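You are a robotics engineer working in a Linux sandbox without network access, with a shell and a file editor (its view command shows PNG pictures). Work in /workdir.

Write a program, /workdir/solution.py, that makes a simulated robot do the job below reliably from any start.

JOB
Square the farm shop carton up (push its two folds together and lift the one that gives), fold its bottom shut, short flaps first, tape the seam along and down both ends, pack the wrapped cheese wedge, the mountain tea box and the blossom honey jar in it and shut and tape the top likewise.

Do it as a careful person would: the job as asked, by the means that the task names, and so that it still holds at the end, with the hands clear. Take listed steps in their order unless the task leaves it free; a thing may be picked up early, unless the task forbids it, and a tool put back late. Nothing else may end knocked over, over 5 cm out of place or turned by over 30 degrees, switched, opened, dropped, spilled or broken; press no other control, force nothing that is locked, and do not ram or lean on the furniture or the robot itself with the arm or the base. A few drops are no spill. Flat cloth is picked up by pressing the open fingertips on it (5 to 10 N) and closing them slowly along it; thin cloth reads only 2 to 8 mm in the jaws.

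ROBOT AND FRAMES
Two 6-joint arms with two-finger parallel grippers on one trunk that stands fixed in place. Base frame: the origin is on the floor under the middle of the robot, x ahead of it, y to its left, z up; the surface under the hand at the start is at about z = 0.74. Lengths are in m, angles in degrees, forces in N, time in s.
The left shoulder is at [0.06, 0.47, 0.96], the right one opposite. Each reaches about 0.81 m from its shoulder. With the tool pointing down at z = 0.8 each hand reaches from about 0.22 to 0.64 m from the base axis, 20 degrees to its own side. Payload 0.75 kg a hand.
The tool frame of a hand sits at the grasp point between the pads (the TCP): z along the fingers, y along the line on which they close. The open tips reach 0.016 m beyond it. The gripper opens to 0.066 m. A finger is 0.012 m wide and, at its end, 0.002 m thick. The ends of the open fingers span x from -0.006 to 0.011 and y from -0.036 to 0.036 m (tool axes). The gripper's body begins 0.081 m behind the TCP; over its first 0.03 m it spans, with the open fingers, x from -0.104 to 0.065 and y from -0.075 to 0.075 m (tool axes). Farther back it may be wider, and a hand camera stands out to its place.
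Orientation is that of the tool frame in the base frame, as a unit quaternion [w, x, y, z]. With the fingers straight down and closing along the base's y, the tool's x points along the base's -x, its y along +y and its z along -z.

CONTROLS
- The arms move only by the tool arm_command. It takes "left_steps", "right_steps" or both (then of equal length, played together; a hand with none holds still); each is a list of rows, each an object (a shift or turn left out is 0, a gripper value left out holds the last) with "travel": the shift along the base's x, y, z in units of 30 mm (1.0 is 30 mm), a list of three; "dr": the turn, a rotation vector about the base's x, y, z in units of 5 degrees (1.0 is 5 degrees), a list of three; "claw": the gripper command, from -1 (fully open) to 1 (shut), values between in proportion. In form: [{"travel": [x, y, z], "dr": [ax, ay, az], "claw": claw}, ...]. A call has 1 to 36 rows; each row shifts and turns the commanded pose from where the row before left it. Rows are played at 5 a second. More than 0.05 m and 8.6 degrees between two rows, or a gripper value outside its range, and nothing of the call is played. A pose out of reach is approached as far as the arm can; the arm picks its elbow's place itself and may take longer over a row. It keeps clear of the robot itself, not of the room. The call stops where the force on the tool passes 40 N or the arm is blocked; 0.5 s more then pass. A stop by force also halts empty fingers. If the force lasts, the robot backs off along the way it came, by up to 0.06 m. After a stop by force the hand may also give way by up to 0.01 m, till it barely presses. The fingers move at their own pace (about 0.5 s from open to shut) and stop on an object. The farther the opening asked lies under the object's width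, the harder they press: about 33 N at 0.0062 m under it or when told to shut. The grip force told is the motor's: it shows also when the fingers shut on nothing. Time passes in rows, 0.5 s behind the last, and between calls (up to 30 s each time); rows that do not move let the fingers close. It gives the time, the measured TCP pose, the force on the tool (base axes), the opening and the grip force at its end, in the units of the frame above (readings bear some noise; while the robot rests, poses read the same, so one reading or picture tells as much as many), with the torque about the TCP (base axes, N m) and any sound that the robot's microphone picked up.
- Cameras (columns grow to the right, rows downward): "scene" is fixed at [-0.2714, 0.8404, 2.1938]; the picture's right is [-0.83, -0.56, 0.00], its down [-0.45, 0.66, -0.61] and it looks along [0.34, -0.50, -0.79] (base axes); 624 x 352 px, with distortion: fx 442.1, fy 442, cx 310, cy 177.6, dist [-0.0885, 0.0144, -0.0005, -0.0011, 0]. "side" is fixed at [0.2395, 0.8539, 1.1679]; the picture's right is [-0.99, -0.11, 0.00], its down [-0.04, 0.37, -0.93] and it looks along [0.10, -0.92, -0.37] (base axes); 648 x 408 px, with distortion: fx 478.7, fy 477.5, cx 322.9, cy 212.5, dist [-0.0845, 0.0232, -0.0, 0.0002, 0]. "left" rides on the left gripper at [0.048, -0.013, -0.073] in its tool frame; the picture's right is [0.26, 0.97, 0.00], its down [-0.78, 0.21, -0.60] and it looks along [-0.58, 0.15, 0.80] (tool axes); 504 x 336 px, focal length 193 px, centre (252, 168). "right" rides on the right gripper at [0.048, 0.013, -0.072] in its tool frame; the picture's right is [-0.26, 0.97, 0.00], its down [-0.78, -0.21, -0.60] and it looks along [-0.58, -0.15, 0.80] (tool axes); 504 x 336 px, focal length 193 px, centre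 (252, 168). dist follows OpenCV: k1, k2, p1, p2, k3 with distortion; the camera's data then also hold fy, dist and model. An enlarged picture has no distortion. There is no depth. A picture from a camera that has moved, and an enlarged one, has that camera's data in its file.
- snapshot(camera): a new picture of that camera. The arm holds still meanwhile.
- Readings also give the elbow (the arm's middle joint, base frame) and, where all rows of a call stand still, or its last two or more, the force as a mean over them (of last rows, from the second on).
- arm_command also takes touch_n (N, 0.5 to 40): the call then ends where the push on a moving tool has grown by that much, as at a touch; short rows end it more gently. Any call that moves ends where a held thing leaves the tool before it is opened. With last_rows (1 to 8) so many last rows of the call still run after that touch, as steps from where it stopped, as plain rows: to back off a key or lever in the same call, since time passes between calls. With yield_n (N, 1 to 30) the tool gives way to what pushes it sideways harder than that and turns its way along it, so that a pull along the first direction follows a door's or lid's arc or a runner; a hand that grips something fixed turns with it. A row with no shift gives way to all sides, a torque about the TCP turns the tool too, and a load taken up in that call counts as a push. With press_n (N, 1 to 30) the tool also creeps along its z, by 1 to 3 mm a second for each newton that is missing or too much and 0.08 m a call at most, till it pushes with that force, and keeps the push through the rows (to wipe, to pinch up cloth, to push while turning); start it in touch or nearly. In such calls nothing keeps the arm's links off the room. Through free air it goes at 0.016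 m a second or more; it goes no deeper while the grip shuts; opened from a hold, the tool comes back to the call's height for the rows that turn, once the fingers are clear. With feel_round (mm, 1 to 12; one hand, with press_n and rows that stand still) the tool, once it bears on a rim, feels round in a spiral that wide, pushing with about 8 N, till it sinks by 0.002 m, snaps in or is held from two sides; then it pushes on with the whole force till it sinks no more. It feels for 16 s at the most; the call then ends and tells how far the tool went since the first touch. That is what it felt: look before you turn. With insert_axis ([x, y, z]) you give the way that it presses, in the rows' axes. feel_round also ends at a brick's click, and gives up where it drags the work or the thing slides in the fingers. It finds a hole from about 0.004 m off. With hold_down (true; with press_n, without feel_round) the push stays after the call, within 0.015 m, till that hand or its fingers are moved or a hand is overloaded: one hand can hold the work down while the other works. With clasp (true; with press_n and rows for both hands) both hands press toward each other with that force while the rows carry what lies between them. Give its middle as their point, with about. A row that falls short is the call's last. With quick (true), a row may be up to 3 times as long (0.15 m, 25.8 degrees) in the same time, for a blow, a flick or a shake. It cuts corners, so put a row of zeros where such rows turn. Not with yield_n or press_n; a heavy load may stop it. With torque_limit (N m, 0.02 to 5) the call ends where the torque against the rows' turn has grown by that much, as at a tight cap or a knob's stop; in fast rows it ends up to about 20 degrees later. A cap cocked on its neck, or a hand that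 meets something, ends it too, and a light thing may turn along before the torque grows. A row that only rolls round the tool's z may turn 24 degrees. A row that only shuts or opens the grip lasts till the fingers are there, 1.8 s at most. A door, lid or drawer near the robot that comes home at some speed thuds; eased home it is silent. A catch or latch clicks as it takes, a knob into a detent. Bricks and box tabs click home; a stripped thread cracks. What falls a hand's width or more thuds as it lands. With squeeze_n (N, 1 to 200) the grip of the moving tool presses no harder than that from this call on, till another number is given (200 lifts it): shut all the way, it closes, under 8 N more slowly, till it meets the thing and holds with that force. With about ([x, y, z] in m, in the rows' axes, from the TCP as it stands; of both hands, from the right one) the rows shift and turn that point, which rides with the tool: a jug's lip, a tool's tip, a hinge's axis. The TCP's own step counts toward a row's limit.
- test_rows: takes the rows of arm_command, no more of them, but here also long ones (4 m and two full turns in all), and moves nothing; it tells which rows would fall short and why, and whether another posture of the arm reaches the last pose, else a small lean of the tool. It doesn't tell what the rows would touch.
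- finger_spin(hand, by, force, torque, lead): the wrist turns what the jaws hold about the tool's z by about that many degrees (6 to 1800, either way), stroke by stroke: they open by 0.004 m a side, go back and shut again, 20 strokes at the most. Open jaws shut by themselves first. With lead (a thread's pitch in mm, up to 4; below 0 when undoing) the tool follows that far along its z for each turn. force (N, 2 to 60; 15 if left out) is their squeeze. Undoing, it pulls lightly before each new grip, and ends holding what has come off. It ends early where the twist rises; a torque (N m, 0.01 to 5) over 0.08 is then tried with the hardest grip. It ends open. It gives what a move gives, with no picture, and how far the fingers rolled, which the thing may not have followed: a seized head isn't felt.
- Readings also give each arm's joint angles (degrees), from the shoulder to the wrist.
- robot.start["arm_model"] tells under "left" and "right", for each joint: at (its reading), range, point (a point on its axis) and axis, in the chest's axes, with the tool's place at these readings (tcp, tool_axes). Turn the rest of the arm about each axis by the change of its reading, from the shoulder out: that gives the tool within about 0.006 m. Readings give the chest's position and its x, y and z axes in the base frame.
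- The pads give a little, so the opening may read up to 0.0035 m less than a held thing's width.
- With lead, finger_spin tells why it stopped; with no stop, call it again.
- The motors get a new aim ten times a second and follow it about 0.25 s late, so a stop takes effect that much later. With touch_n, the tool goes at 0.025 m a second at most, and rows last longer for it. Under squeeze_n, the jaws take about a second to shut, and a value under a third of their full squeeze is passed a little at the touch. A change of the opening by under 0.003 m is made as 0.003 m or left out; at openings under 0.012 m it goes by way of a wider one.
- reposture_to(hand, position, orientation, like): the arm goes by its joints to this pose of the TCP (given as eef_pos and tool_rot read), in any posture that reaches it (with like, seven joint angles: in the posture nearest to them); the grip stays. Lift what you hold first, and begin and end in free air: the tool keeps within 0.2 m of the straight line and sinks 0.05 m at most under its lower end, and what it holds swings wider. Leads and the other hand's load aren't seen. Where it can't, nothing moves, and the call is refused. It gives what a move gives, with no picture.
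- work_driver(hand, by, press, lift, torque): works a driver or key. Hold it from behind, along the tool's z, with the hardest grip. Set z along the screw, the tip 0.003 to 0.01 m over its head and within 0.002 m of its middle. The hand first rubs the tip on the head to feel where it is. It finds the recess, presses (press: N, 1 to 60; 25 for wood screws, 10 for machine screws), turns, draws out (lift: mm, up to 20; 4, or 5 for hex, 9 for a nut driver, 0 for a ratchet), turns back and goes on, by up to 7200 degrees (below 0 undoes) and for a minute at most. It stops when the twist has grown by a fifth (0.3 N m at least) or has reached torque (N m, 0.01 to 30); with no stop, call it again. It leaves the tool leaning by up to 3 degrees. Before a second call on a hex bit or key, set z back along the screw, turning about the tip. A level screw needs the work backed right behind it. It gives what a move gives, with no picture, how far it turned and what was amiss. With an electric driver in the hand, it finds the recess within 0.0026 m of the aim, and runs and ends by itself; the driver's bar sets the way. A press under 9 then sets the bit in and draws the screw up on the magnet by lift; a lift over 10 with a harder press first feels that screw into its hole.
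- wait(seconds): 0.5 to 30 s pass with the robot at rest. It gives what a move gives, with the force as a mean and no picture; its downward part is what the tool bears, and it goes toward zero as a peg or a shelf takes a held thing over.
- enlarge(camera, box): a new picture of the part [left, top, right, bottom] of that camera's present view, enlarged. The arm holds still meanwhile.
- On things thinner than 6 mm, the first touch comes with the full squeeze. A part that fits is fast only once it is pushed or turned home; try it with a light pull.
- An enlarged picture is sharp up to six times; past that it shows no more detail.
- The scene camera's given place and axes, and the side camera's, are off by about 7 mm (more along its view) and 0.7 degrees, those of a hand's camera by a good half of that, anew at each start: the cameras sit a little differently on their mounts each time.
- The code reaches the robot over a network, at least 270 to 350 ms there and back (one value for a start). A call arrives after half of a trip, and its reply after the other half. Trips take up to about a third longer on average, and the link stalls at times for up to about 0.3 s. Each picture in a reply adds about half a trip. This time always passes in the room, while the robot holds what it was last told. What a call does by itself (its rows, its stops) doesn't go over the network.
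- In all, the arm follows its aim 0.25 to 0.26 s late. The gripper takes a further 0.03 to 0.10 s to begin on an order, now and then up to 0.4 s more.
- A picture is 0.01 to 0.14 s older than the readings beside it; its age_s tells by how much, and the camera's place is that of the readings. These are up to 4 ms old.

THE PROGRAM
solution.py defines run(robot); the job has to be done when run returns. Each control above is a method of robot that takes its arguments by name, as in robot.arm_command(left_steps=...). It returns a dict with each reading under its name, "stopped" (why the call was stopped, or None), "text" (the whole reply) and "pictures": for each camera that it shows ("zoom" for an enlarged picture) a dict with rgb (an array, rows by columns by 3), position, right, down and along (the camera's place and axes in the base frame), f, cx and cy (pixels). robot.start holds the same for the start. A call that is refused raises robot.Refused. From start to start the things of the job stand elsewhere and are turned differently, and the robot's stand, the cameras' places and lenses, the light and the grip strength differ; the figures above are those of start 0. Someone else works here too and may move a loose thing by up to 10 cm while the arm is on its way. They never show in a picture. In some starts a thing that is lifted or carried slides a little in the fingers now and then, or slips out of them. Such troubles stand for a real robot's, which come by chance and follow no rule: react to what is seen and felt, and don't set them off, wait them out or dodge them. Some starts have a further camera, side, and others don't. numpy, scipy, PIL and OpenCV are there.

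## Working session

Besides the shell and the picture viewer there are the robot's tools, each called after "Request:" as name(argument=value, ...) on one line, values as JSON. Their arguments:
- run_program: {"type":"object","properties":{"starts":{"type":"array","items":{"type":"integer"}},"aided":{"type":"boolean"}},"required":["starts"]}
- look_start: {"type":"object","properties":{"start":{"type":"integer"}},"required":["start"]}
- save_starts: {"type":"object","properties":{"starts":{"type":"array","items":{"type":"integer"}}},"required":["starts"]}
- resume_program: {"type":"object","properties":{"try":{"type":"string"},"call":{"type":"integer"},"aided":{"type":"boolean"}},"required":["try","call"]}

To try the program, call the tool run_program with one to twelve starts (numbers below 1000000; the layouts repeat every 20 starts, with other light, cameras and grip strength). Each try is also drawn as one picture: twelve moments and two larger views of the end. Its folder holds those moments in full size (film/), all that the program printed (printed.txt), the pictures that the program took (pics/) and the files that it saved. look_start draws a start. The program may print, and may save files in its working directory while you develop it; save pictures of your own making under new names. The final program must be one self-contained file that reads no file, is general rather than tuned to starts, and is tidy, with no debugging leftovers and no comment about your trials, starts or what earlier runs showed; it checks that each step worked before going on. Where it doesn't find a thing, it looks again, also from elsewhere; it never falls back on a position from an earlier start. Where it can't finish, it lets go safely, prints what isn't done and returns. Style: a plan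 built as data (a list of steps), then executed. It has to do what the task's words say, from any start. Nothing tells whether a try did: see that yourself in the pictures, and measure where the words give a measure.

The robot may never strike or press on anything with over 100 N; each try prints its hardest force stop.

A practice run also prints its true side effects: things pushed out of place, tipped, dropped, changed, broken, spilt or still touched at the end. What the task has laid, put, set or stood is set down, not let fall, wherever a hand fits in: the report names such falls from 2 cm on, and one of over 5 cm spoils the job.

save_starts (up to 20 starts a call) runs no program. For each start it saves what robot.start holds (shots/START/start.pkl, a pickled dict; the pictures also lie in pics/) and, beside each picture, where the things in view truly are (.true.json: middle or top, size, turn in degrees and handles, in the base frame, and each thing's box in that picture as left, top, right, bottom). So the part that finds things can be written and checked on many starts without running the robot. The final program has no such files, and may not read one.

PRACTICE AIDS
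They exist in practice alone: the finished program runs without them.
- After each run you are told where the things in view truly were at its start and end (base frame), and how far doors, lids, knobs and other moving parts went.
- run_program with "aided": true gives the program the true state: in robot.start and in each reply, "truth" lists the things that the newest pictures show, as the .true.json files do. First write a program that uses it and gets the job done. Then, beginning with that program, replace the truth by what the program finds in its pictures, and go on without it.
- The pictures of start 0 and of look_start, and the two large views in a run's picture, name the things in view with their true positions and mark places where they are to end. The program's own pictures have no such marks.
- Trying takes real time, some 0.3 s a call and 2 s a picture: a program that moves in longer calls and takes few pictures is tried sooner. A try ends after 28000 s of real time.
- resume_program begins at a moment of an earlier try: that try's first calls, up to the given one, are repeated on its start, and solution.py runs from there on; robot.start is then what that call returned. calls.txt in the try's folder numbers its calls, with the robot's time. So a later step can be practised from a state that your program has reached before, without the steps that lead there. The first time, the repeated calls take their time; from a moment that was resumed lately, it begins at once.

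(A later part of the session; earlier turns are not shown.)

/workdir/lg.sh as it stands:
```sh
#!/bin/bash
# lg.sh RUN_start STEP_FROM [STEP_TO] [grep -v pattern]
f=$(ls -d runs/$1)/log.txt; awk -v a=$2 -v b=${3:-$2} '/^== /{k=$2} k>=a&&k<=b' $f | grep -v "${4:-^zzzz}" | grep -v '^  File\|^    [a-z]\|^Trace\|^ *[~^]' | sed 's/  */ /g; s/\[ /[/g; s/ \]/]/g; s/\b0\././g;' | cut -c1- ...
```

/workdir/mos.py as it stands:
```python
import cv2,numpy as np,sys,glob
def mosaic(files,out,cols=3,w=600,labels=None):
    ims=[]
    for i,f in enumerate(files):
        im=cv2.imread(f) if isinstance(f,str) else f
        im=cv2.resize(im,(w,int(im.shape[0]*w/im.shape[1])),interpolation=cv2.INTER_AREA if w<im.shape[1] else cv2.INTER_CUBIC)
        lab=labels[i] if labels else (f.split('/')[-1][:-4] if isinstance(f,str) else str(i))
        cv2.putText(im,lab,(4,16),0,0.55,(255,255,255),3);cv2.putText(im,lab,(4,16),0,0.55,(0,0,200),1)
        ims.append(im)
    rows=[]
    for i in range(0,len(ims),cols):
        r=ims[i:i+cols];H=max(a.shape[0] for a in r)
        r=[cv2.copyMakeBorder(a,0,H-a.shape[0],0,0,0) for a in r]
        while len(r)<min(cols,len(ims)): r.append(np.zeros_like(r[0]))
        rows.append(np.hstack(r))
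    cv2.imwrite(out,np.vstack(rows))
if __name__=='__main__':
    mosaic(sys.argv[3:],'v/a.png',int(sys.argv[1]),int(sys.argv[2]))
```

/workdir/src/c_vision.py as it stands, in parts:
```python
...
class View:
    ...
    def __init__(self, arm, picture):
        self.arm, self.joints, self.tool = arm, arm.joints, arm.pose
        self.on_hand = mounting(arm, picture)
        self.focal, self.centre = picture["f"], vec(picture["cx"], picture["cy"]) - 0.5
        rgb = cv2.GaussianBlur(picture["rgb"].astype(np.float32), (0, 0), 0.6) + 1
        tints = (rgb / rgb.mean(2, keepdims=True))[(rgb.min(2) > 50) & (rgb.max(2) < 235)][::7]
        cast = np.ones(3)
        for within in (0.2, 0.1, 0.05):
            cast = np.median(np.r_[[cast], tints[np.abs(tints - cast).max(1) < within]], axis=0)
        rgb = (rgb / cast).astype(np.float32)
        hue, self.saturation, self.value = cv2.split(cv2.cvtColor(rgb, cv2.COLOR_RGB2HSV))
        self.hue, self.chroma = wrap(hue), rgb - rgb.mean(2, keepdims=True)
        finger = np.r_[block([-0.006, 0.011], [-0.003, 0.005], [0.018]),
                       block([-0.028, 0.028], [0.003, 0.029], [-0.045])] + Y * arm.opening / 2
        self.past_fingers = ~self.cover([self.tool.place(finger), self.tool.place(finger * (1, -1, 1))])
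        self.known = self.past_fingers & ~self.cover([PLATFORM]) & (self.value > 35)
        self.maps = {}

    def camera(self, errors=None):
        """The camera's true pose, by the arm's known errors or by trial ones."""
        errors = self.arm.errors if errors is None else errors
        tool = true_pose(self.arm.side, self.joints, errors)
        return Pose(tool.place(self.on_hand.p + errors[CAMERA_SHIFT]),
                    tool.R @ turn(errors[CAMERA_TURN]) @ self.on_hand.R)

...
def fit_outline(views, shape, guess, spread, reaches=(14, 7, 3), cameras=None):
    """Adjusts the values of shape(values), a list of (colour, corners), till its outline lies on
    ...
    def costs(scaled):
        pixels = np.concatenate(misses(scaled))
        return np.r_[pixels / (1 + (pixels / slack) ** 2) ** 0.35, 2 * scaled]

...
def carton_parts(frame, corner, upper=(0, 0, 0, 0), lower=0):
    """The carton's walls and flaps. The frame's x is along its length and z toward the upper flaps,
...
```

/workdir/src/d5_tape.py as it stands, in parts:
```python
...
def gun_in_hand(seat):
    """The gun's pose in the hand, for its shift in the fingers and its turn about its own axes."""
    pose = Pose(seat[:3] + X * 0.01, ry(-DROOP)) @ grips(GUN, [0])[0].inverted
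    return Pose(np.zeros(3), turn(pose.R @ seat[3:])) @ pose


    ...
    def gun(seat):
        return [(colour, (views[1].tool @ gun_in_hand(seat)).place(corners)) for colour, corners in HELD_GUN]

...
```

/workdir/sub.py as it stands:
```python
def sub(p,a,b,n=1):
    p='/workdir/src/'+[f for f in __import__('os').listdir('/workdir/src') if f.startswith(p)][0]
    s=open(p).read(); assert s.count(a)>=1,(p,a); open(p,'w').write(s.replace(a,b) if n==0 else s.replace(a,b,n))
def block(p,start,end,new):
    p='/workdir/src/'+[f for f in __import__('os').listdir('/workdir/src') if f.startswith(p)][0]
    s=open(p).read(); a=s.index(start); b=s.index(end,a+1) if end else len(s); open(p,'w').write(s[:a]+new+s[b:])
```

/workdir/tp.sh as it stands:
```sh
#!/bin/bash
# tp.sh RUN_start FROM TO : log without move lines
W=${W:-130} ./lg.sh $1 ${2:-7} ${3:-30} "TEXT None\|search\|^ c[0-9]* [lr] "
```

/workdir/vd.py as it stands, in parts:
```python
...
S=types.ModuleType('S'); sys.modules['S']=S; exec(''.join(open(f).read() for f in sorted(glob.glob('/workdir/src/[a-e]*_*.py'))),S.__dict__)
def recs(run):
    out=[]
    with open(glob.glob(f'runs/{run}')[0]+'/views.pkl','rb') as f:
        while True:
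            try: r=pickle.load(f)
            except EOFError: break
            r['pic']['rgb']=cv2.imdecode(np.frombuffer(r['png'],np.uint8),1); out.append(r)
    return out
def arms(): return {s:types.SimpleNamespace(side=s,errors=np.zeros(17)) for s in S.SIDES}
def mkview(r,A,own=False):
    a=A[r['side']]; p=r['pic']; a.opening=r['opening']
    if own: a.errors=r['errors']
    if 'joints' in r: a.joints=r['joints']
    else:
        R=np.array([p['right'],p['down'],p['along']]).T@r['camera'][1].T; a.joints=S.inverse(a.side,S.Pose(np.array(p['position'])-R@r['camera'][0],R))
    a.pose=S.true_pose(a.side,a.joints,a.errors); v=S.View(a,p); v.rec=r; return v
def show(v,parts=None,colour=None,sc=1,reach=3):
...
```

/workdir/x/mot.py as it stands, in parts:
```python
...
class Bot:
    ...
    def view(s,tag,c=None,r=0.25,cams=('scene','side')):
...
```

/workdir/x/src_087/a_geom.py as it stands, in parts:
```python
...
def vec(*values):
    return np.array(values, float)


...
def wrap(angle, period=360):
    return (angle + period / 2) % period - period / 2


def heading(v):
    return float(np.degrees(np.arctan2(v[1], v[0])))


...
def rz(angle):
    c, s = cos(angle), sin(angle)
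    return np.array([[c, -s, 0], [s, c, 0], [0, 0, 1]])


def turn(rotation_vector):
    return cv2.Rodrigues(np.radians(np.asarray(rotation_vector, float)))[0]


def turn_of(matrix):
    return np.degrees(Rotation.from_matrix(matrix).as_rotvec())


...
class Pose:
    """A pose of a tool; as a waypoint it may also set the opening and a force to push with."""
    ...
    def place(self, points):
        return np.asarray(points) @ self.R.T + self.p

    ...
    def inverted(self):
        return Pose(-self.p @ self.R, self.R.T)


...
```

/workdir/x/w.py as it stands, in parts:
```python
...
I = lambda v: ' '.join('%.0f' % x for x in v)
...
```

```bash
cd /workdir; W=170 ./tp.sh 088_start4 8 14
```

```text
== 8 fold the bottom's long flaps (call 167)
 TRUE c174 [.357 -.014 .868] hd -18.7 Zz -1.00 th 92 bbf=90 fbf=90 lbf=95 rbf=94
 carton [.359 -.014 -18.448 88.062 86.854 90.232 87.28 89.477] support [.9]
== 9 take the tape gun (call 174)
== 10 tape the bottom's far end (call 189)
 see c194 1 -1 8 -5 0 -2 41/57 73/166 c 1 -2 0 .81 | 135 19 16 p75 ax 2 1 | @135 21 20 p74 ax 4 -1 C -1 -1 -0
c198 125 0 -46 f9 t 0 0 0 e -0 0 -2 M-1.2 @125 2 -46 p77 ax 2 5 C -4 -5 -1 R
 see c201 2 -1 11 -10 -2 7 21/82 95/174 c -3 -2 -0 .70 | 119 -4 -49 p79 ax 2 8 | @125 2 -46 p77 ax 3 5 C -4 -5 -1
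. see c205 3 -1 12 -12 -2 7 23/82 93/174 c -2 -2 0 .67 | 119 -3 -49 p79 ax 3 9 | @124 6 -46 p77 ax 2 5 C -4 -5 -1
c207 125 0 -40 f9 t 0 8 6 e 0 -0 -4 M-.8 @123 9 -37 p77 ax 2 5 C -4 -5 -1 R
c212 125 0 -16 f9 t 0 8 6 e -2 1 -5 M-.8 @123 10 -15 p77 ax 3 5 C -5 -5 -1 R
 see c215 3 -1 11 -11 -1 7 33/75 91/165 c -2 -2 1 .60 | 119 4 -17 p78 ax 2 8 | @123 10 -14 p77 ax 2 5 C -5 -5 -1
 see c219 5 -2 14 -12 -1 -1 31/78 74/169 c -2 -2 0 .66 | 128 9 -27 p76 ax 1 7 | @126 14 -22 p74 ax -1 4 C 3 -5 -1
c223 100 0 12 f10 t 0 0 0 e 5 1 -7 M-.4 @82 9 15 p74 ax -7 -19 C 4 -1 -1 R
 see c226 5 -4 19 -11 -2 -6 23/64 50/159 c -0 -2 -1 .82 | 81 4 5 p78 ax -3 -13 | @81 8 16 p74 ax -8 -19 C 4 -1 -1
. see c230 4 -8 26 -14 -5 -8 16/69 54/159 c -0 -2 -1 .76 | 78 -1 1 p83 ax -2 -11 | @82 6 15 p76 ax -9 -19 C 4 -1 -1
. see c234 4 -8 27 -14 -5 -9 18/72 76/159 c -0 -2 -1 .83 | 92 4 -0 p84 ax -2 -11 | @91 10 15 p78 ax -10 -19 C 4 -1 -1
c244 51 0 19 f0 t 38 -7 0 e 3 1 -3 M-.1 @68 19 25 p75 ax -11 -14 C 4 -2 -1 R
c247 100 0 12 f12 t 38 -7 0 e 7 -3 -33 M-.3 @130 -21 -15 p72 ax -10 -14 C 4 -2 -1 
c249 100 0 19 f0 t 38 -7 0 e 2 0 -4 M0.2 @127 18 23 p72 ax -11 -14 C 4 -2 -1 S
c252 95 0 12 f12 t 38 -7 0 e 8 -2 -35 M-.3 @131 -20 -18 p71 ax -12 -14 C 4 -2 -1 
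c256 90 0 12 f12 t 38 -7 0 e 3 -2 -3 M-.7 @105 4 15 p75 ax -14 -19 C 4 -2 -1 R
 see c259 9 -6 31 -17 -3 -7 16/75 87/162 c -0 -2 -1 .78 | 107 -5 -3 p80 ax 2 -11 | @103 5 16 p76 ax -15 -20 C 4 -2 -1
. see c263 9 -6 30 -16 -3 -7 16/71 91/164 c -0 -2 -1 .77 | 100 -3 -2 p79 ax 1 -10 | @96 4 15 p74 ax -12 -19 C 4 -2 -1
. see c267 9 -5 28 -12 -3 -6 15/65 90/164 c -0 -2 -1 .82 | 90 -1 -1 p78 ax -2 -11 | @86 7 15 p75 ax -14 -18 C 4 -2 -1
.......c278 90 -10 12 f12 t 14 2 0 e 3 0 -4 M-.6 @78 6 16 p76 ax -14 -19 C 3 -2 -1 
 see c281 9 -4 27 -11 -3 -6 19/64 93/165 c -1 -3 -1 .83 | 81 -2 0 p80 ax -3 -12 | @79 6 16 p76 ax -15 -20 C 3 -2 -1
. see c285 9 -4 25 -10 -3 -6 16/66 91/163 c -1 -3 -1 .80 | 80 -6 2 p81 ax -6 -13 | @77 1 16 p77 ax -15 -20 C 3 -2 -1
. see c289 8 -4 25 -10 -3 -6 25/66 84/164 c -1 -3 -1 .84 | 85 -10 2 p82 ax -6 -13 | @84 -2 16 p78 ax -16 -19 C 3 -2 -1
........c301 90 10 12 f12 t 38 -11 0 e 6 -2 -6 M-1.2 @112 18 13 p75 ax -11 -19 C 0 -9 -3 
 see c304 9 -5 28 -12 -3 -6 16/69 85/164 c -6 -3 -2 .76 | 114 10 -3 p78 ax -2 -12 | @113 22 14 p75 ax -13 -20 C 0 -9 -3
. see c308 9 -5 28 -12 -3 -6 15/70 94/167 c -7 -3 -2 .68 | 107 3 -1 p77 ax -1 -11 | @107 14 14 p74 ax -9 -18 C 0 -10 -4
. see c312 9 -5 29 -14 -3 -6 20/64 103/165 c -6 -3 -2 .66 | 86 10 -1 p78 ax 1 -10 | @85 22 15 p75 ax -11 -18 C 0 -10 -4
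.......c323 90 -20 12 f12 t 13 -4 0 e 2 -0 -3 M-.3 @81 1 16 p76 ax -13 -19 C 0 -10 -4 
 see c326 10 -5 29 -14 -3 -6 20/67 90/165 c -6 -3 -2 .67 | 81 -13 -2 p80 ax 0 -12 | @81 1 16 p76 ax -13 -19 C 0 -10 -4
. see c330 9 -5 29 -14 -3 -6 11/59 86/167 c -6 -3 -2 .68 | 81 -15 -1 p81 ax -1 -12 | @83 -5 16 p77 ax -13 -19 C 0 -10 -4
. see c334 9 -5 30 -15 -3 -6 12/57 89/165 c -6 -3 -2 .68 | 86 -17 -2 p82 ax 1 -13 | @85 -8 16 p79 ax -12 -19 C 0 -10 -4
.......c345 90 20 12 f12 t 35 -20 0 e 10 -3 -8 M-1.4 @118 21 11 p74 ax -11 -19 C -0 -11 -4 
 see c348 9 -5 29 -13 -3 -6 13/74 92/167 c -6 -3 -1 .46 | 117 3 -7 p78 ax -1 -10 | @118 21 10 p75 ax -12 -19 C -0 -11 -4
. see c352 9 -0 24 -7 -3 2 15/83 108/174 c -6 -2 -1 .36 | 128 -12 -24 p70 ax -9 -8 | @128 15 -12 p68 ax -9 -15 C -1 -12 -4
. see c356 10 -1 24 -8 -2 4 10/75 104/176 c -6 -2 -1 .40 | 132 4 -22 p67 ax -7 -9 | @128 26 -10 p66 ax -10 -15 C -1 -12 -4
c364 48 20 12 f12 t -10 25 0 e 35 -8 -33 M-1.2 @126 14 -5 p55 ax -1 -7 C -2 -14 -4 R
. c367 TEXT stopped in row 3 (left hand): the force on the tool passed its limit at 40 N (the readings are from after the stop); the commanded pose is now the measured on
 FAILED c367 an arm was stopped on its way ['tape_far_end:1896', 'tape_seam:1857', 'roll:2211']
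```

```bash
cd /workdir; cat vd.py; cat > t39.py <<'EOF'
from vd import *
import sys
def load(run):
    R={r['n']:r for r in recs(run)}; out=[]
    with open(f'runs/{run}/gun.pkl','rb') as f:
        while True:
            try: g=pickle.load(f)
            except EOFError: break
            g['L'],g['R']=R[g['n']],R[g['n']+1]; out.append(g)
    return out
if __name__=='__main__':
  ims=[]
  for g in load(sys.argv[1]):
    if str(g['n']+1) not in sys.argv[2:]: continue
    A=arms(); L,Rv=mkview(g['L'],A,True),mkview(g['R'],A,True)
    sh=[(c,(Rv.tool@S.gun_in_hand(g['seat'])).place(p)) for c,p in S.HELD_GUN]
    ims.append(np.hstack([show(L,sh,sc=2)[100:,150:850],show(Rv,sh,sc=2)[100:,150:850]]))
  cv2.imwrite('v/a.png',np.vstack(ims))
EOF
python3 t39.py 088_start4 201 259
```

```text
import pickle,cv2,numpy as np,glob,types,time,sys
from mos import mosaic
np.set_printoptions(precision=3,suppress=True,linewidth=200)
S=types.ModuleType('S'); sys.modules['S']=S; exec(''.join(open(f).read() for f in sorted(glob.glob('/workdir/src/[a-e]*_*.py'))),S.__dict__)
def recs(run):
    out=[]
    with open(glob.glob(f'runs/{run}')[0]+'/views.pkl','rb') as f:
        while True:
            try: r=pickle.load(f)
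            except EOFError: break
            r['pic']['rgb']=cv2.imdecode(np.frombuffer(r['png'],np.uint8),1); out.append(r)
    return out
def arms(): return {s:types.SimpleNamespace(side=s,errors=np.zeros(17)) for s in S.SIDES}
def mkview(r,A,own=False):
    a=A[r['side']]; p=r['pic']; a.opening=r['opening']
    if own: a.errors=r['errors']
    if 'joints' in r: a.joints=r['joints']
    else:
        R=np.array([p['right'],p['down'],p['along']]).T@r['camera'][1].T; a.joints=S.inverse(a.side,S.Pose(np.array(p['position'])-R@r['camera'][0],R))
    a.pose=S.true_pose(a.side,a.joints,a.errors); v=S.View(a,p); v.rec=r; return v
def show(v,parts=None,colour=None,sc=1,reach=3):
    im=v.rec['pic']['rgb'][:,:,::-1].copy()
    if colour:
        e=v.evidence(colour); im[e==0]=im[e==0]//2+(60,0,0); im[e>0]=im[e>0]//2+(0,110,0)
    im=cv2.resize(im,None,fx=sc,fy=sc,interpolation=cv2.INTER_CUBIC)
    if parts is not None:
        for p in v.project(S.points_of(S.outline(v,parts,v.camera()),parts)): cv2.circle(im,tuple(np.int32(np.clip((p+.5)*sc-.5,-1e4,1e4)*4)),4,(255,0,255),-1,shift=2)
        for p in S.match_edges(v,parts,v.camera(),reach)[1]: cv2.circle(im,tuple(np.int32(((p+.5)*sc-.5)*4)),3,(0,255,255),-1,shift=2)
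    return im
def truth(R):
    T={}
    for r in R: T.update(r['truth'])
    return T
```

View /workdir/v/a.png

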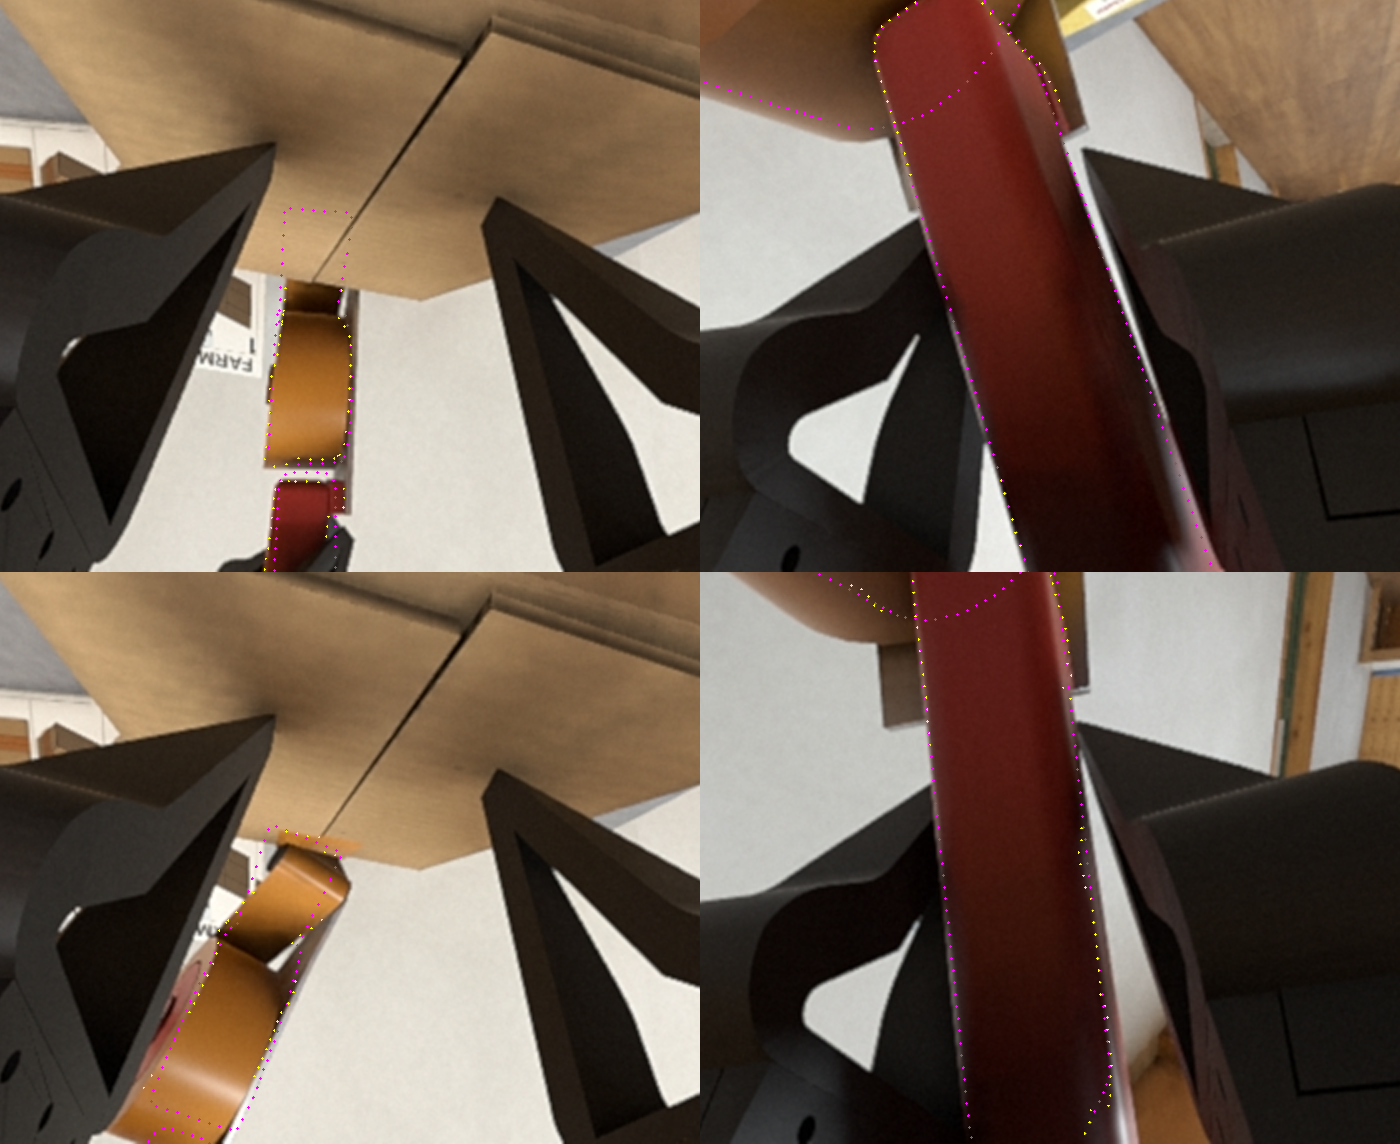

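```bash
cd /workdir; cat > t40.py <<'EOF'
from t39 import *
ims=[]
for run,ns in (('088_start4',(194,201,215,226,259,304)),):
  for g in load(run):
    if g['n']+1 not in ns: continue
    A=arms(); L=mkview(g['L'],A,True); L.known[:]=True
    K=S.Pose(*g['true_carton']); C=S.Pose(*g['carton']); T=S.Pose(*g['gun'])
    sh=[(c,T.place(p)) for c,p in S.HELD_GUN]+S.carton_parts(K,90,[90]*4,0)
    ims.append(np.vstack([show(L,sh,sc=2)[272:,300:600],show(L,None,'tape',sc=2)[272:,300:600]]))
cv2.imwrite('v/a.png',np.hstack(ims))
EOF
python3 t40.py
```

```text
(no output)
```

View /workdir/v/a.png

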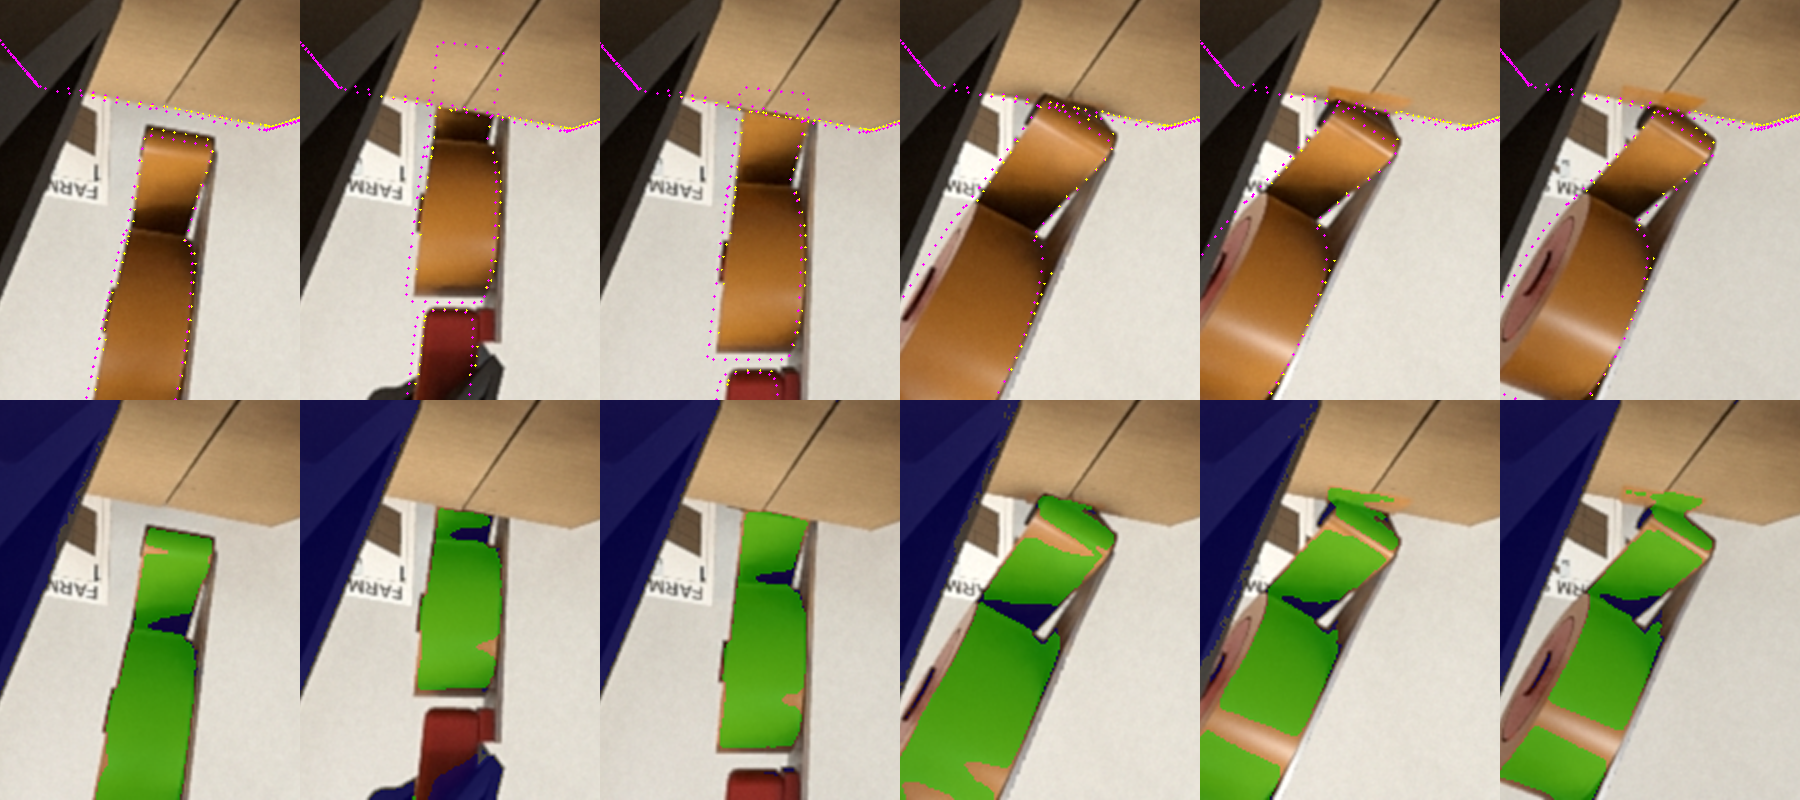

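```bash
cd /workdir; cat > t41.py <<'EOF'
from t39 import *
X,Y,Z=np.eye(3); I=lambda v:' '.join('%3.0f'%x for x in v)
def rel(G): return np.r_[G.place(S.ROLLER)*1000-(0,0,52.5),S.heading([G.R[0,0],-G.R[2,0]]),G.R[[0,2],2]*57]
def data(run):
  for g in load(run):
    A=arms(); L,Rv=mkview(g['L'],A,True),mkview(g['R'],A,True); L.known[:]=True; Rv.known[:]=True
    k=g['true_carton']; K=S.Pose(k[0],S.rz(S.wrap(S.heading(k[1][:,0]),180)))
    yield g,L,Rv,S.Pose(*g['gun']),S.Pose(*g['carton']),K
def seat_of(tool,T):
    H=tool.inverted@T; b=S.gun_in_hand(np.zeros(6)); v=b.R.T@S.turn_of(H.R@b.R.T); q=S.gun_in_hand(np.r_[0,0,0,v])
    return np.r_[(S.turn(b.R@v).T@(H.p-q.p))*1000,v]
if __name__=='__main__':
 for run in sys.argv[1:]:
  E=[]; prev=np.zeros(6)
  for g,L,Rv,T,C,K in data(run):
    gun=lambda v:[(c,(Rv.tool@S.gun_in_hand(v)).place(p)) for c,p in S.HELD_GUN]
    fits=[S.fit_outline([L],gun,q,(.008,.003,.008,7,5,7),(25,12,6,3)) for q in (np.r_[0,0,.006,0,2,0],np.r_[0,0,.016,0,6,0])]
    f=max(fits,key=lambda f:f.matched.sum()); G=Rv.tool@S.gun_in_hand(f.values)
    cs=lambda v:C@S.Pose(S.vec(*v[:3]),S.rz(v[3]))
    fc=S.fit_outline([L],lambda v:S.carton_parts(cs(v),90,[90]*4,90),np.zeros(4),(.006,.008,.002,2)); C2=cs(fc.values)
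    e=rel(C2.inverted@G)-rel(K.inverted@T); E.append(e)
    print(g['n']+1,'true seat',I(seat_of(Rv.tool,T)),'| fit',I(f.values*([1000]*3+[1]*3)),'%d/%d'%(f.matched[0],f.in_sight[0]),'| c',I(fc.values*(1000,1000,1000,1)),'| err',I(e),'| abs',I((G.place(S.ROLLER)-T.place(S.ROLLER))@K.R*1000))
  print('mean',I(np.mean(E,0)),'sd',I(np.std(E,0)))
EOF
python3 t41.py 088_start4 | cut -c1-170 | awk 'NR<14||NR%3==0||/mean/'; python3 t41.py 087_start4 | cut -c1-170
```

```text
194 true seat   2   1  -0  -6   3  -1 | fit   5  -0   8  -7   2   1 53/55 | c  -3   1  -2   0 | err  13  -0  -3  -2   0   1 | abs  11   2  -6
201 true seat   4   3   0 -10   2   9 | fit   2  -1   4 -10   1   4 44/79 | c  -5  -3  -2  -0 | err  -9   0   3   4  -1   0 | abs -10   4  -0
205 true seat   5   2   2 -10   2   8 | fit   2  -1   4 -10   1   9 47/79 | c  -5  -2  -2   0 | err   6  -1   4  -0  -0   0 | abs   5   3   1
215 true seat   4   2   1 -10   1   8 | fit   3  -1   5 -10   1  10 46/74 | c   6  -2  -2   1 | err  -2  -2   2  -1  -1   0 | abs   9   4  -1
219 true seat   6   2   0  -8   1   0 | fit   7  -1   9  -7   1   3 41/73 | c   2  -2  -2   0 | err  15  -1  -2  -2  -2   0 | abs  13   4  -4
226 true seat   6   1   1  -4   2  -3 | fit   7  -0   8  -6   2  -1 50/64 | c   2   0  -2  -1 | err  11   0  -2  -2   1   1 | abs  10   2  -4
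230 true seat   6   1   2  -4   2  -3 | fit  16  -1  22 -12   2   2 43/71 | c   2   0  -2  -1 | err  30   4 -14  -5   7   2 | abs  28   6 -16
234 true seat   5   2   1  -4   2  -5 | fit  -0  -0   4  -8   3   2 34/59 | c   2  -0  -2  -1 | err  29  -0   8  -7   4  -0 | abs  28   2   6
259 true seat   9   0   3   3   2  -4 | fit   2  -0   5 -11   3   2 38/61 | c   2  -0  -2  -1 | err  23  -6   8  -6  13   2 | abs  22  -3   6
263 true seat  10   1   3  -0   2  -4 | fit   3  -0   5  -6   3   2 35/59 | c   2  -0  -2  -1 | err  24  -2   9  -6   6   0 | abs  23   1   7
267 true seat   9   1   3   1   2  -4 | fit   2  -0   6  -7   3   1 35/57 | c   2  -0  -2  -1 | err  23  -3   9  -5   8   1 | abs  21  -1   7
281 true seat   9  -0   3   3   2  -4 | fit   1  -0   7  -7   2   1 33/58 | c   2  -1  -3  -1 | err  21  -5   8  -5   9   2 | abs  20  -3   5
285 true seat   9   0   3   2   2  -4 | fit   1  -0   6  -7   2   1 36/58 | c   2  -1  -3  -1 | err  20  -6   8  -5   9   2 | abs  19  -4   5
304 true seat   8  -0   3   3   2  -4 | fit   8  -1  12 -11   4   5 28/61 | c  -1  -7  -3  -3 | err  39  -3   4  -9  14   2 | abs  37   0   1
326 true seat   9  -0   3   3   2  -4 | fit  16  -0  11  -1   3  -2 34/50 | c  -2  -8  -3  -3 | err  11   1  -6  -2   4  -0 | abs  10   3  -9
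348 true seat  10   0   3   3   2  -4 | fit   8  -1  14 -11   3   4 33/65 | c  -3  -9  -3  -4 | err  35  -2   3  -8  13   3 | abs  33   1   0
mean  17  -2   3  -4   6   1 sd  12   3   6   3   5   1
195 true seat   9   1   0  -4  -0  -3 | fit  11  -0   9  -6  -0  -1 53/57 | c  -3   1  -2   1 | err  14  -3  -1  -2   1   1 | abs  13   3  -4
201 true seat  10   0   1  -2   0  -3 | fit   7  -1   4  -6  -0  -1 49/78 | c  -3   1  -2   1 | err  11  -4   4  -2   2   1 | abs  10   1   1
207 true seat  11   3   2 -12  -2   9 | fit   9  -2   5 -10  -2  10 49/75 | c  -1  -7  -2  -1 | err   1   2   2  -2  -2   0 | abs   9   5  -0
218 true seat  13   2   2  -6  -1   1 | fit  10  -1   5  -6  -1  10 53/74 | c  -1  -7  -3  -1 | err  23   3   7  -8  -1   0 | abs  32   6   5
223 true seat  13   3   2  -8  -1   2 | fit  10  -1   6  -4  -2   1 47/79 | c  -1  -7  -3  -1 | err -11   0   2   1  -5   0 | abs  -2   3  -1
229 true seat  15   2   4  -9  -2  11 | fit  12  -1   6  -4  -2   4 47/76 | c  -1  -7  -2  -1 | err -37   3   2   8  -5  -1 | abs -28   5  -0
240 true seat  17   3   4 -10  -0   4 | fit  14  -1   8  -6  -1  12 53/76 | c  -1  -7  -2  -1 | err  22   3   9  -8  -4  -0 | abs  30   7   6
245 true seat  17   3   4  -8   0   3 | fit  13  -1   8 -10  -1   1 48/80 | c  -1  -7  -2  -1 | err -13  -2   3   3   1   1 | abs  -5   1   0
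251 true seat  18   3   6  -9   0  11 | fit  15  -2   9  -9  -0   9 49/80 | c  -2  -7  -2  -1 | err -12   1   3   2  -1   0 | abs  -4   4   1
263 true seat  20   2   6  -6   3  -1 | fit   8  -1  11  -7   0   5 38/54 | c   1  -7  -2  -1 | err   8   0  12  -5   0   3 | abs  20   3  10
269 true seat  20   2   6  -5   2  -1 | fit   8  -1   8  -2   0   9 32/50 | c  -1  -7  -3  -1 | err  24  -7  19 -10  -4   1 | abs  33  -4  16
mean   3  -0   6  -2  -2   1 sd  18   3   5   5   2   1
```

```bash
cd /workdir; cat > t40.py <<'EOF'
from t41 import *
ims=[]
for g,L,Rv,T,C,K in data('088_start4'):
    if g['n']+1 not in (194,201,259): continue
    sh=[(c,T.place(p)) for c,p in S.HELD_GUN]
    ims.append(np.vstack([cv2.resize(show(Rv,sh,sc=2),None,fx=.6,fy=.6),cv2.resize(show(Rv,None,'red',sc=2),None,fx=.6,fy=.6),cv2.resize(show(Rv,None,'tape',sc=2),None,fx=.6,fy=.6)]))
cv2.imwrite('v/a.png',np.hstack(ims))
EOF
python3 t40.py
```

```text
(no output)
```

View /workdir/v/a.png

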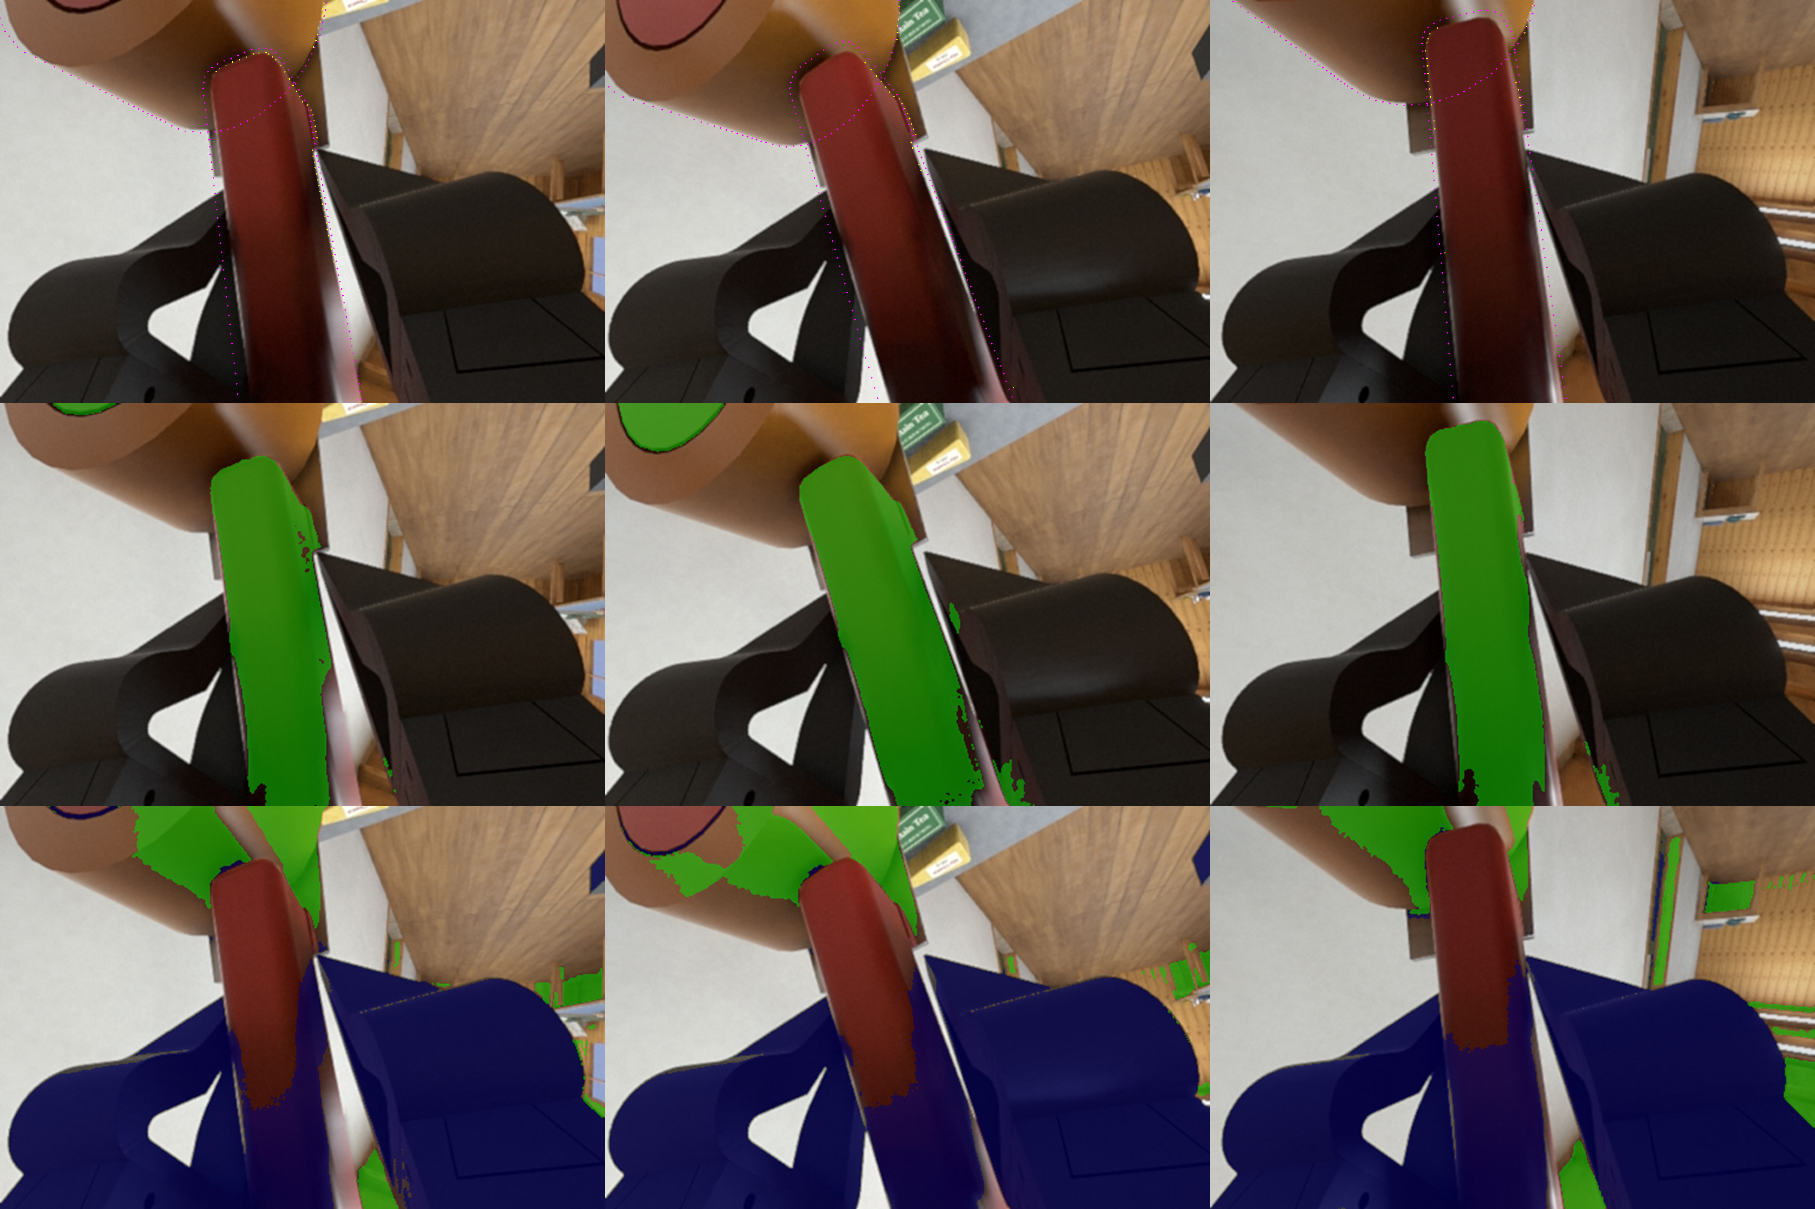

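```bash
cd /workdir; cat > x/e43.py <<'EOF'
from sub import *
sub('c_','''        self.maps = {}
''','''        self.maps, self.weight = {}, 1
''')
sub('c_','''        return np.r_[pixels / (1 + (pixels / slack) ** 2) ** 0.35, 2 * scaled]''','''        weights = np.repeat([view.weight for view in views], [len(rows) for rows, _, _ in matches])
        return np.r_[weights * pixels / (1 + (pixels / slack) ** 2) ** 0.35, 2 * scaled]''')
EOF
PYTHONPATH=. python3 x/e43.py; cat > t42.py <<'EOF'
from t41 import *
def see(L,Rv,C,w=.3,nu=.003,sp=(.008,.0015,.004,6,4,6),g0=(0,0,.004,-4,1,0),parts=None,starts=((0,0),)):
    Rv.maps['tape']=np.zeros_like(Rv.value); Rv.weight=w
    gun=lambda v:[(c,(Rv.tool@S.gun_in_hand(v[:6])).place(p)) for c,p in parts or S.HELD_GUN]
    cl,cr=L.camera(),Rv.camera()
    fits=[S.fit_outline([L,Rv],gun,np.r_[g0,0,0,0]+(dx,0,0,0,0,dp,0,0,0),np.r_[sp,[nu]*3],(30,15,7,3),lambda v:[cl,cr+v[6:]]) for dx,dp in starts]
    f=max(fits,key=lambda f:f.matched@(1,w))
    cs=lambda v:C@S.Pose(S.vec(0,*v[:2]),S.rz(v[2]))
    fc=S.fit_outline([L],lambda v:S.carton_parts(cs(v),90,[90]*4,90),np.zeros(3),(.008,.002,2))
    return f,Rv.tool@S.gun_in_hand(f.values[:6]),cs(fc.values*(1,0,1))
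if __name__=='__main__':
  D=[d for run in sys.argv[1:] for d in list(data(run))[:14]]
  for name,k in dict(a={},w1=dict(w=1),w15=dict(w=.15),nu0=dict(nu=1e-4),nu0w15=dict(nu=1e-4,w=.15),nu6=dict(nu=.006),ms=dict(starts=((0,0),(.012,0),(.006,8)))).items():
    E=[]; A=[]
    for g,L,Rv,T,C,K in D:
        f,G,C2=see(L,Rv,C,**k); e=rel(C2.inverted@G)-rel(K.inverted@T); e[0]=((G.place(S.ROLLER)-T.place(S.ROLLER))@K.R*1000)[0]; E.append(e)
    print('%-7s'%name,'mean',I(np.mean(E,0)),'sd',' '.join('%.1f'%x for x in np.std(E,0)),'max',I(np.abs(E-np.mean(E,0)).max(0)))
EOF
time python3 t42.py 088_start4 087_start4
```

```text
a       mean   4  -2   2  -1   2   1 sd 3.8 3.0 5.2 1.1 5.0 1.1 max   7   6  15   2  11   2
w1      mean  -2  -4  -3   2   1   3 sd 4.9 4.0 2.4 1.7 4.0 2.1 max  16  13   5   5   9   5
w15     mean   7  -2   3  -1   2   1 sd 11.4 2.9 4.9 3.3 4.8 0.9 max  32   6  15   8  11   2
nu0     mean   4  -3   3  -1   2   1 sd 6.3 3.0 5.0 1.8 5.7 1.2 max  16   6  14   5  10   2
nu0w15  mean   7  -2   3  -1   2   1 sd 12.8 2.9 5.1 3.8 4.5 0.9 max  33   6  15   9   8   2
nu6     mean   4  -2   2  -0   2   1 sd 3.9 2.9 5.3 1.1 4.4 1.0 max  10   6  15   3   9   2
ms      mean   5  -0  -2  -1  -0   0 sd 2.7 1.8 1.9 0.7 2.5 0.6 max   6   5   4   1   6   1
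real	0m32.157s
user	0m32.037s
sys	0m0.336s
```

```bash
cd /workdir; for s in 0 6 7 12; do W=120 ./tp.sh 086_start$s 11 11 | grep -v "^ *TRUE" | tail -9 | head -7; echo; W=120 ./tp.sh 086_start$s 25 25 | tail -9 | head -7; echo; done
```

```text
c244 -69 0 12 f10 e 0 0 -3 M-.9 @-57 3 13 p36 ax -2 -13 in -6 -1 3 C -7 -12 -0 
c248 -81 0 12 f10 e 2 -1 -5 M-1.0 @-63 -3 13 p34 ax -3 -12 in -6 -2 4 C -7 -12 -0 
c251 -89 0 12 f10 e 2 -2 -6 M-.8 @-72 -4 13 p34 ax -2 -11 in -7 -2 4 C -7 -12 -0 R
c255 -101 0 12 f10 e 5 -2 -5 M-.8 @-81 -4 13 p33 ax -2 -11 in -7 -2 4 C -7 -12 -0 
c258 -109 0 12 f10 e 4 -2 -5 M-.9 @-92 -4 12 p33 ax -2 -11 in -7 -2 4 C -7 -12 -0 R
c263 -129 0 -16 f7 e -1 -6 0 M1.1 @-127 4 -10 p16 ax 10 9 in -2 -3 -4 C 1 -14 7 R
c267 -129 0 -37 f7 e -2 -6 0 M1.0 @-127 7 -25 p14 ax 9 11 in -1 -3 -4 C 2 -15 8 R







c490 -78 0 12 f10 e 4 1 -6 M-1.0 @-58 -7 13 p35 ax -4 -11 in -7 -3 4 C -14 -9 1 R
..c494 -90 0 12 f10 e 6 1 -6 M-.9 @-69 -7 14 p34 ax -4 -11 in -7 -3 4 C -14 -9 1 
c497 -98 0 12 f10 e 4 0 -5 M-.9 @-80 -5 13 p34 ax -3 -11 in -7 -2 4 C -14 -9 1 R
..c501 -110 0 12 f10 e 5 1 -6 M-1.0 @-91 -7 13 p33 ax -3 -10 in -8 -2 4 C -14 -9 1 
c503 -114 0 12 f10 e 5 0 -6 M-.9 @-95 -6 13 p33 ax -4 -11 in -7 -2 4 C -14 -9 1 R
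c508 -129 0 -16 f7 e -8 -3 -1 M1.5 @-129 -8 -18 p28 ax 12 7 in 1 -4 -5 C -12 -12 2 R
c511 -129 0 -30 f7 e -11 -4 -5 M1.1 @-130 -10 -32 p30 ax 12 8 in 2 -5 -5 C -12 -12 2 R
```

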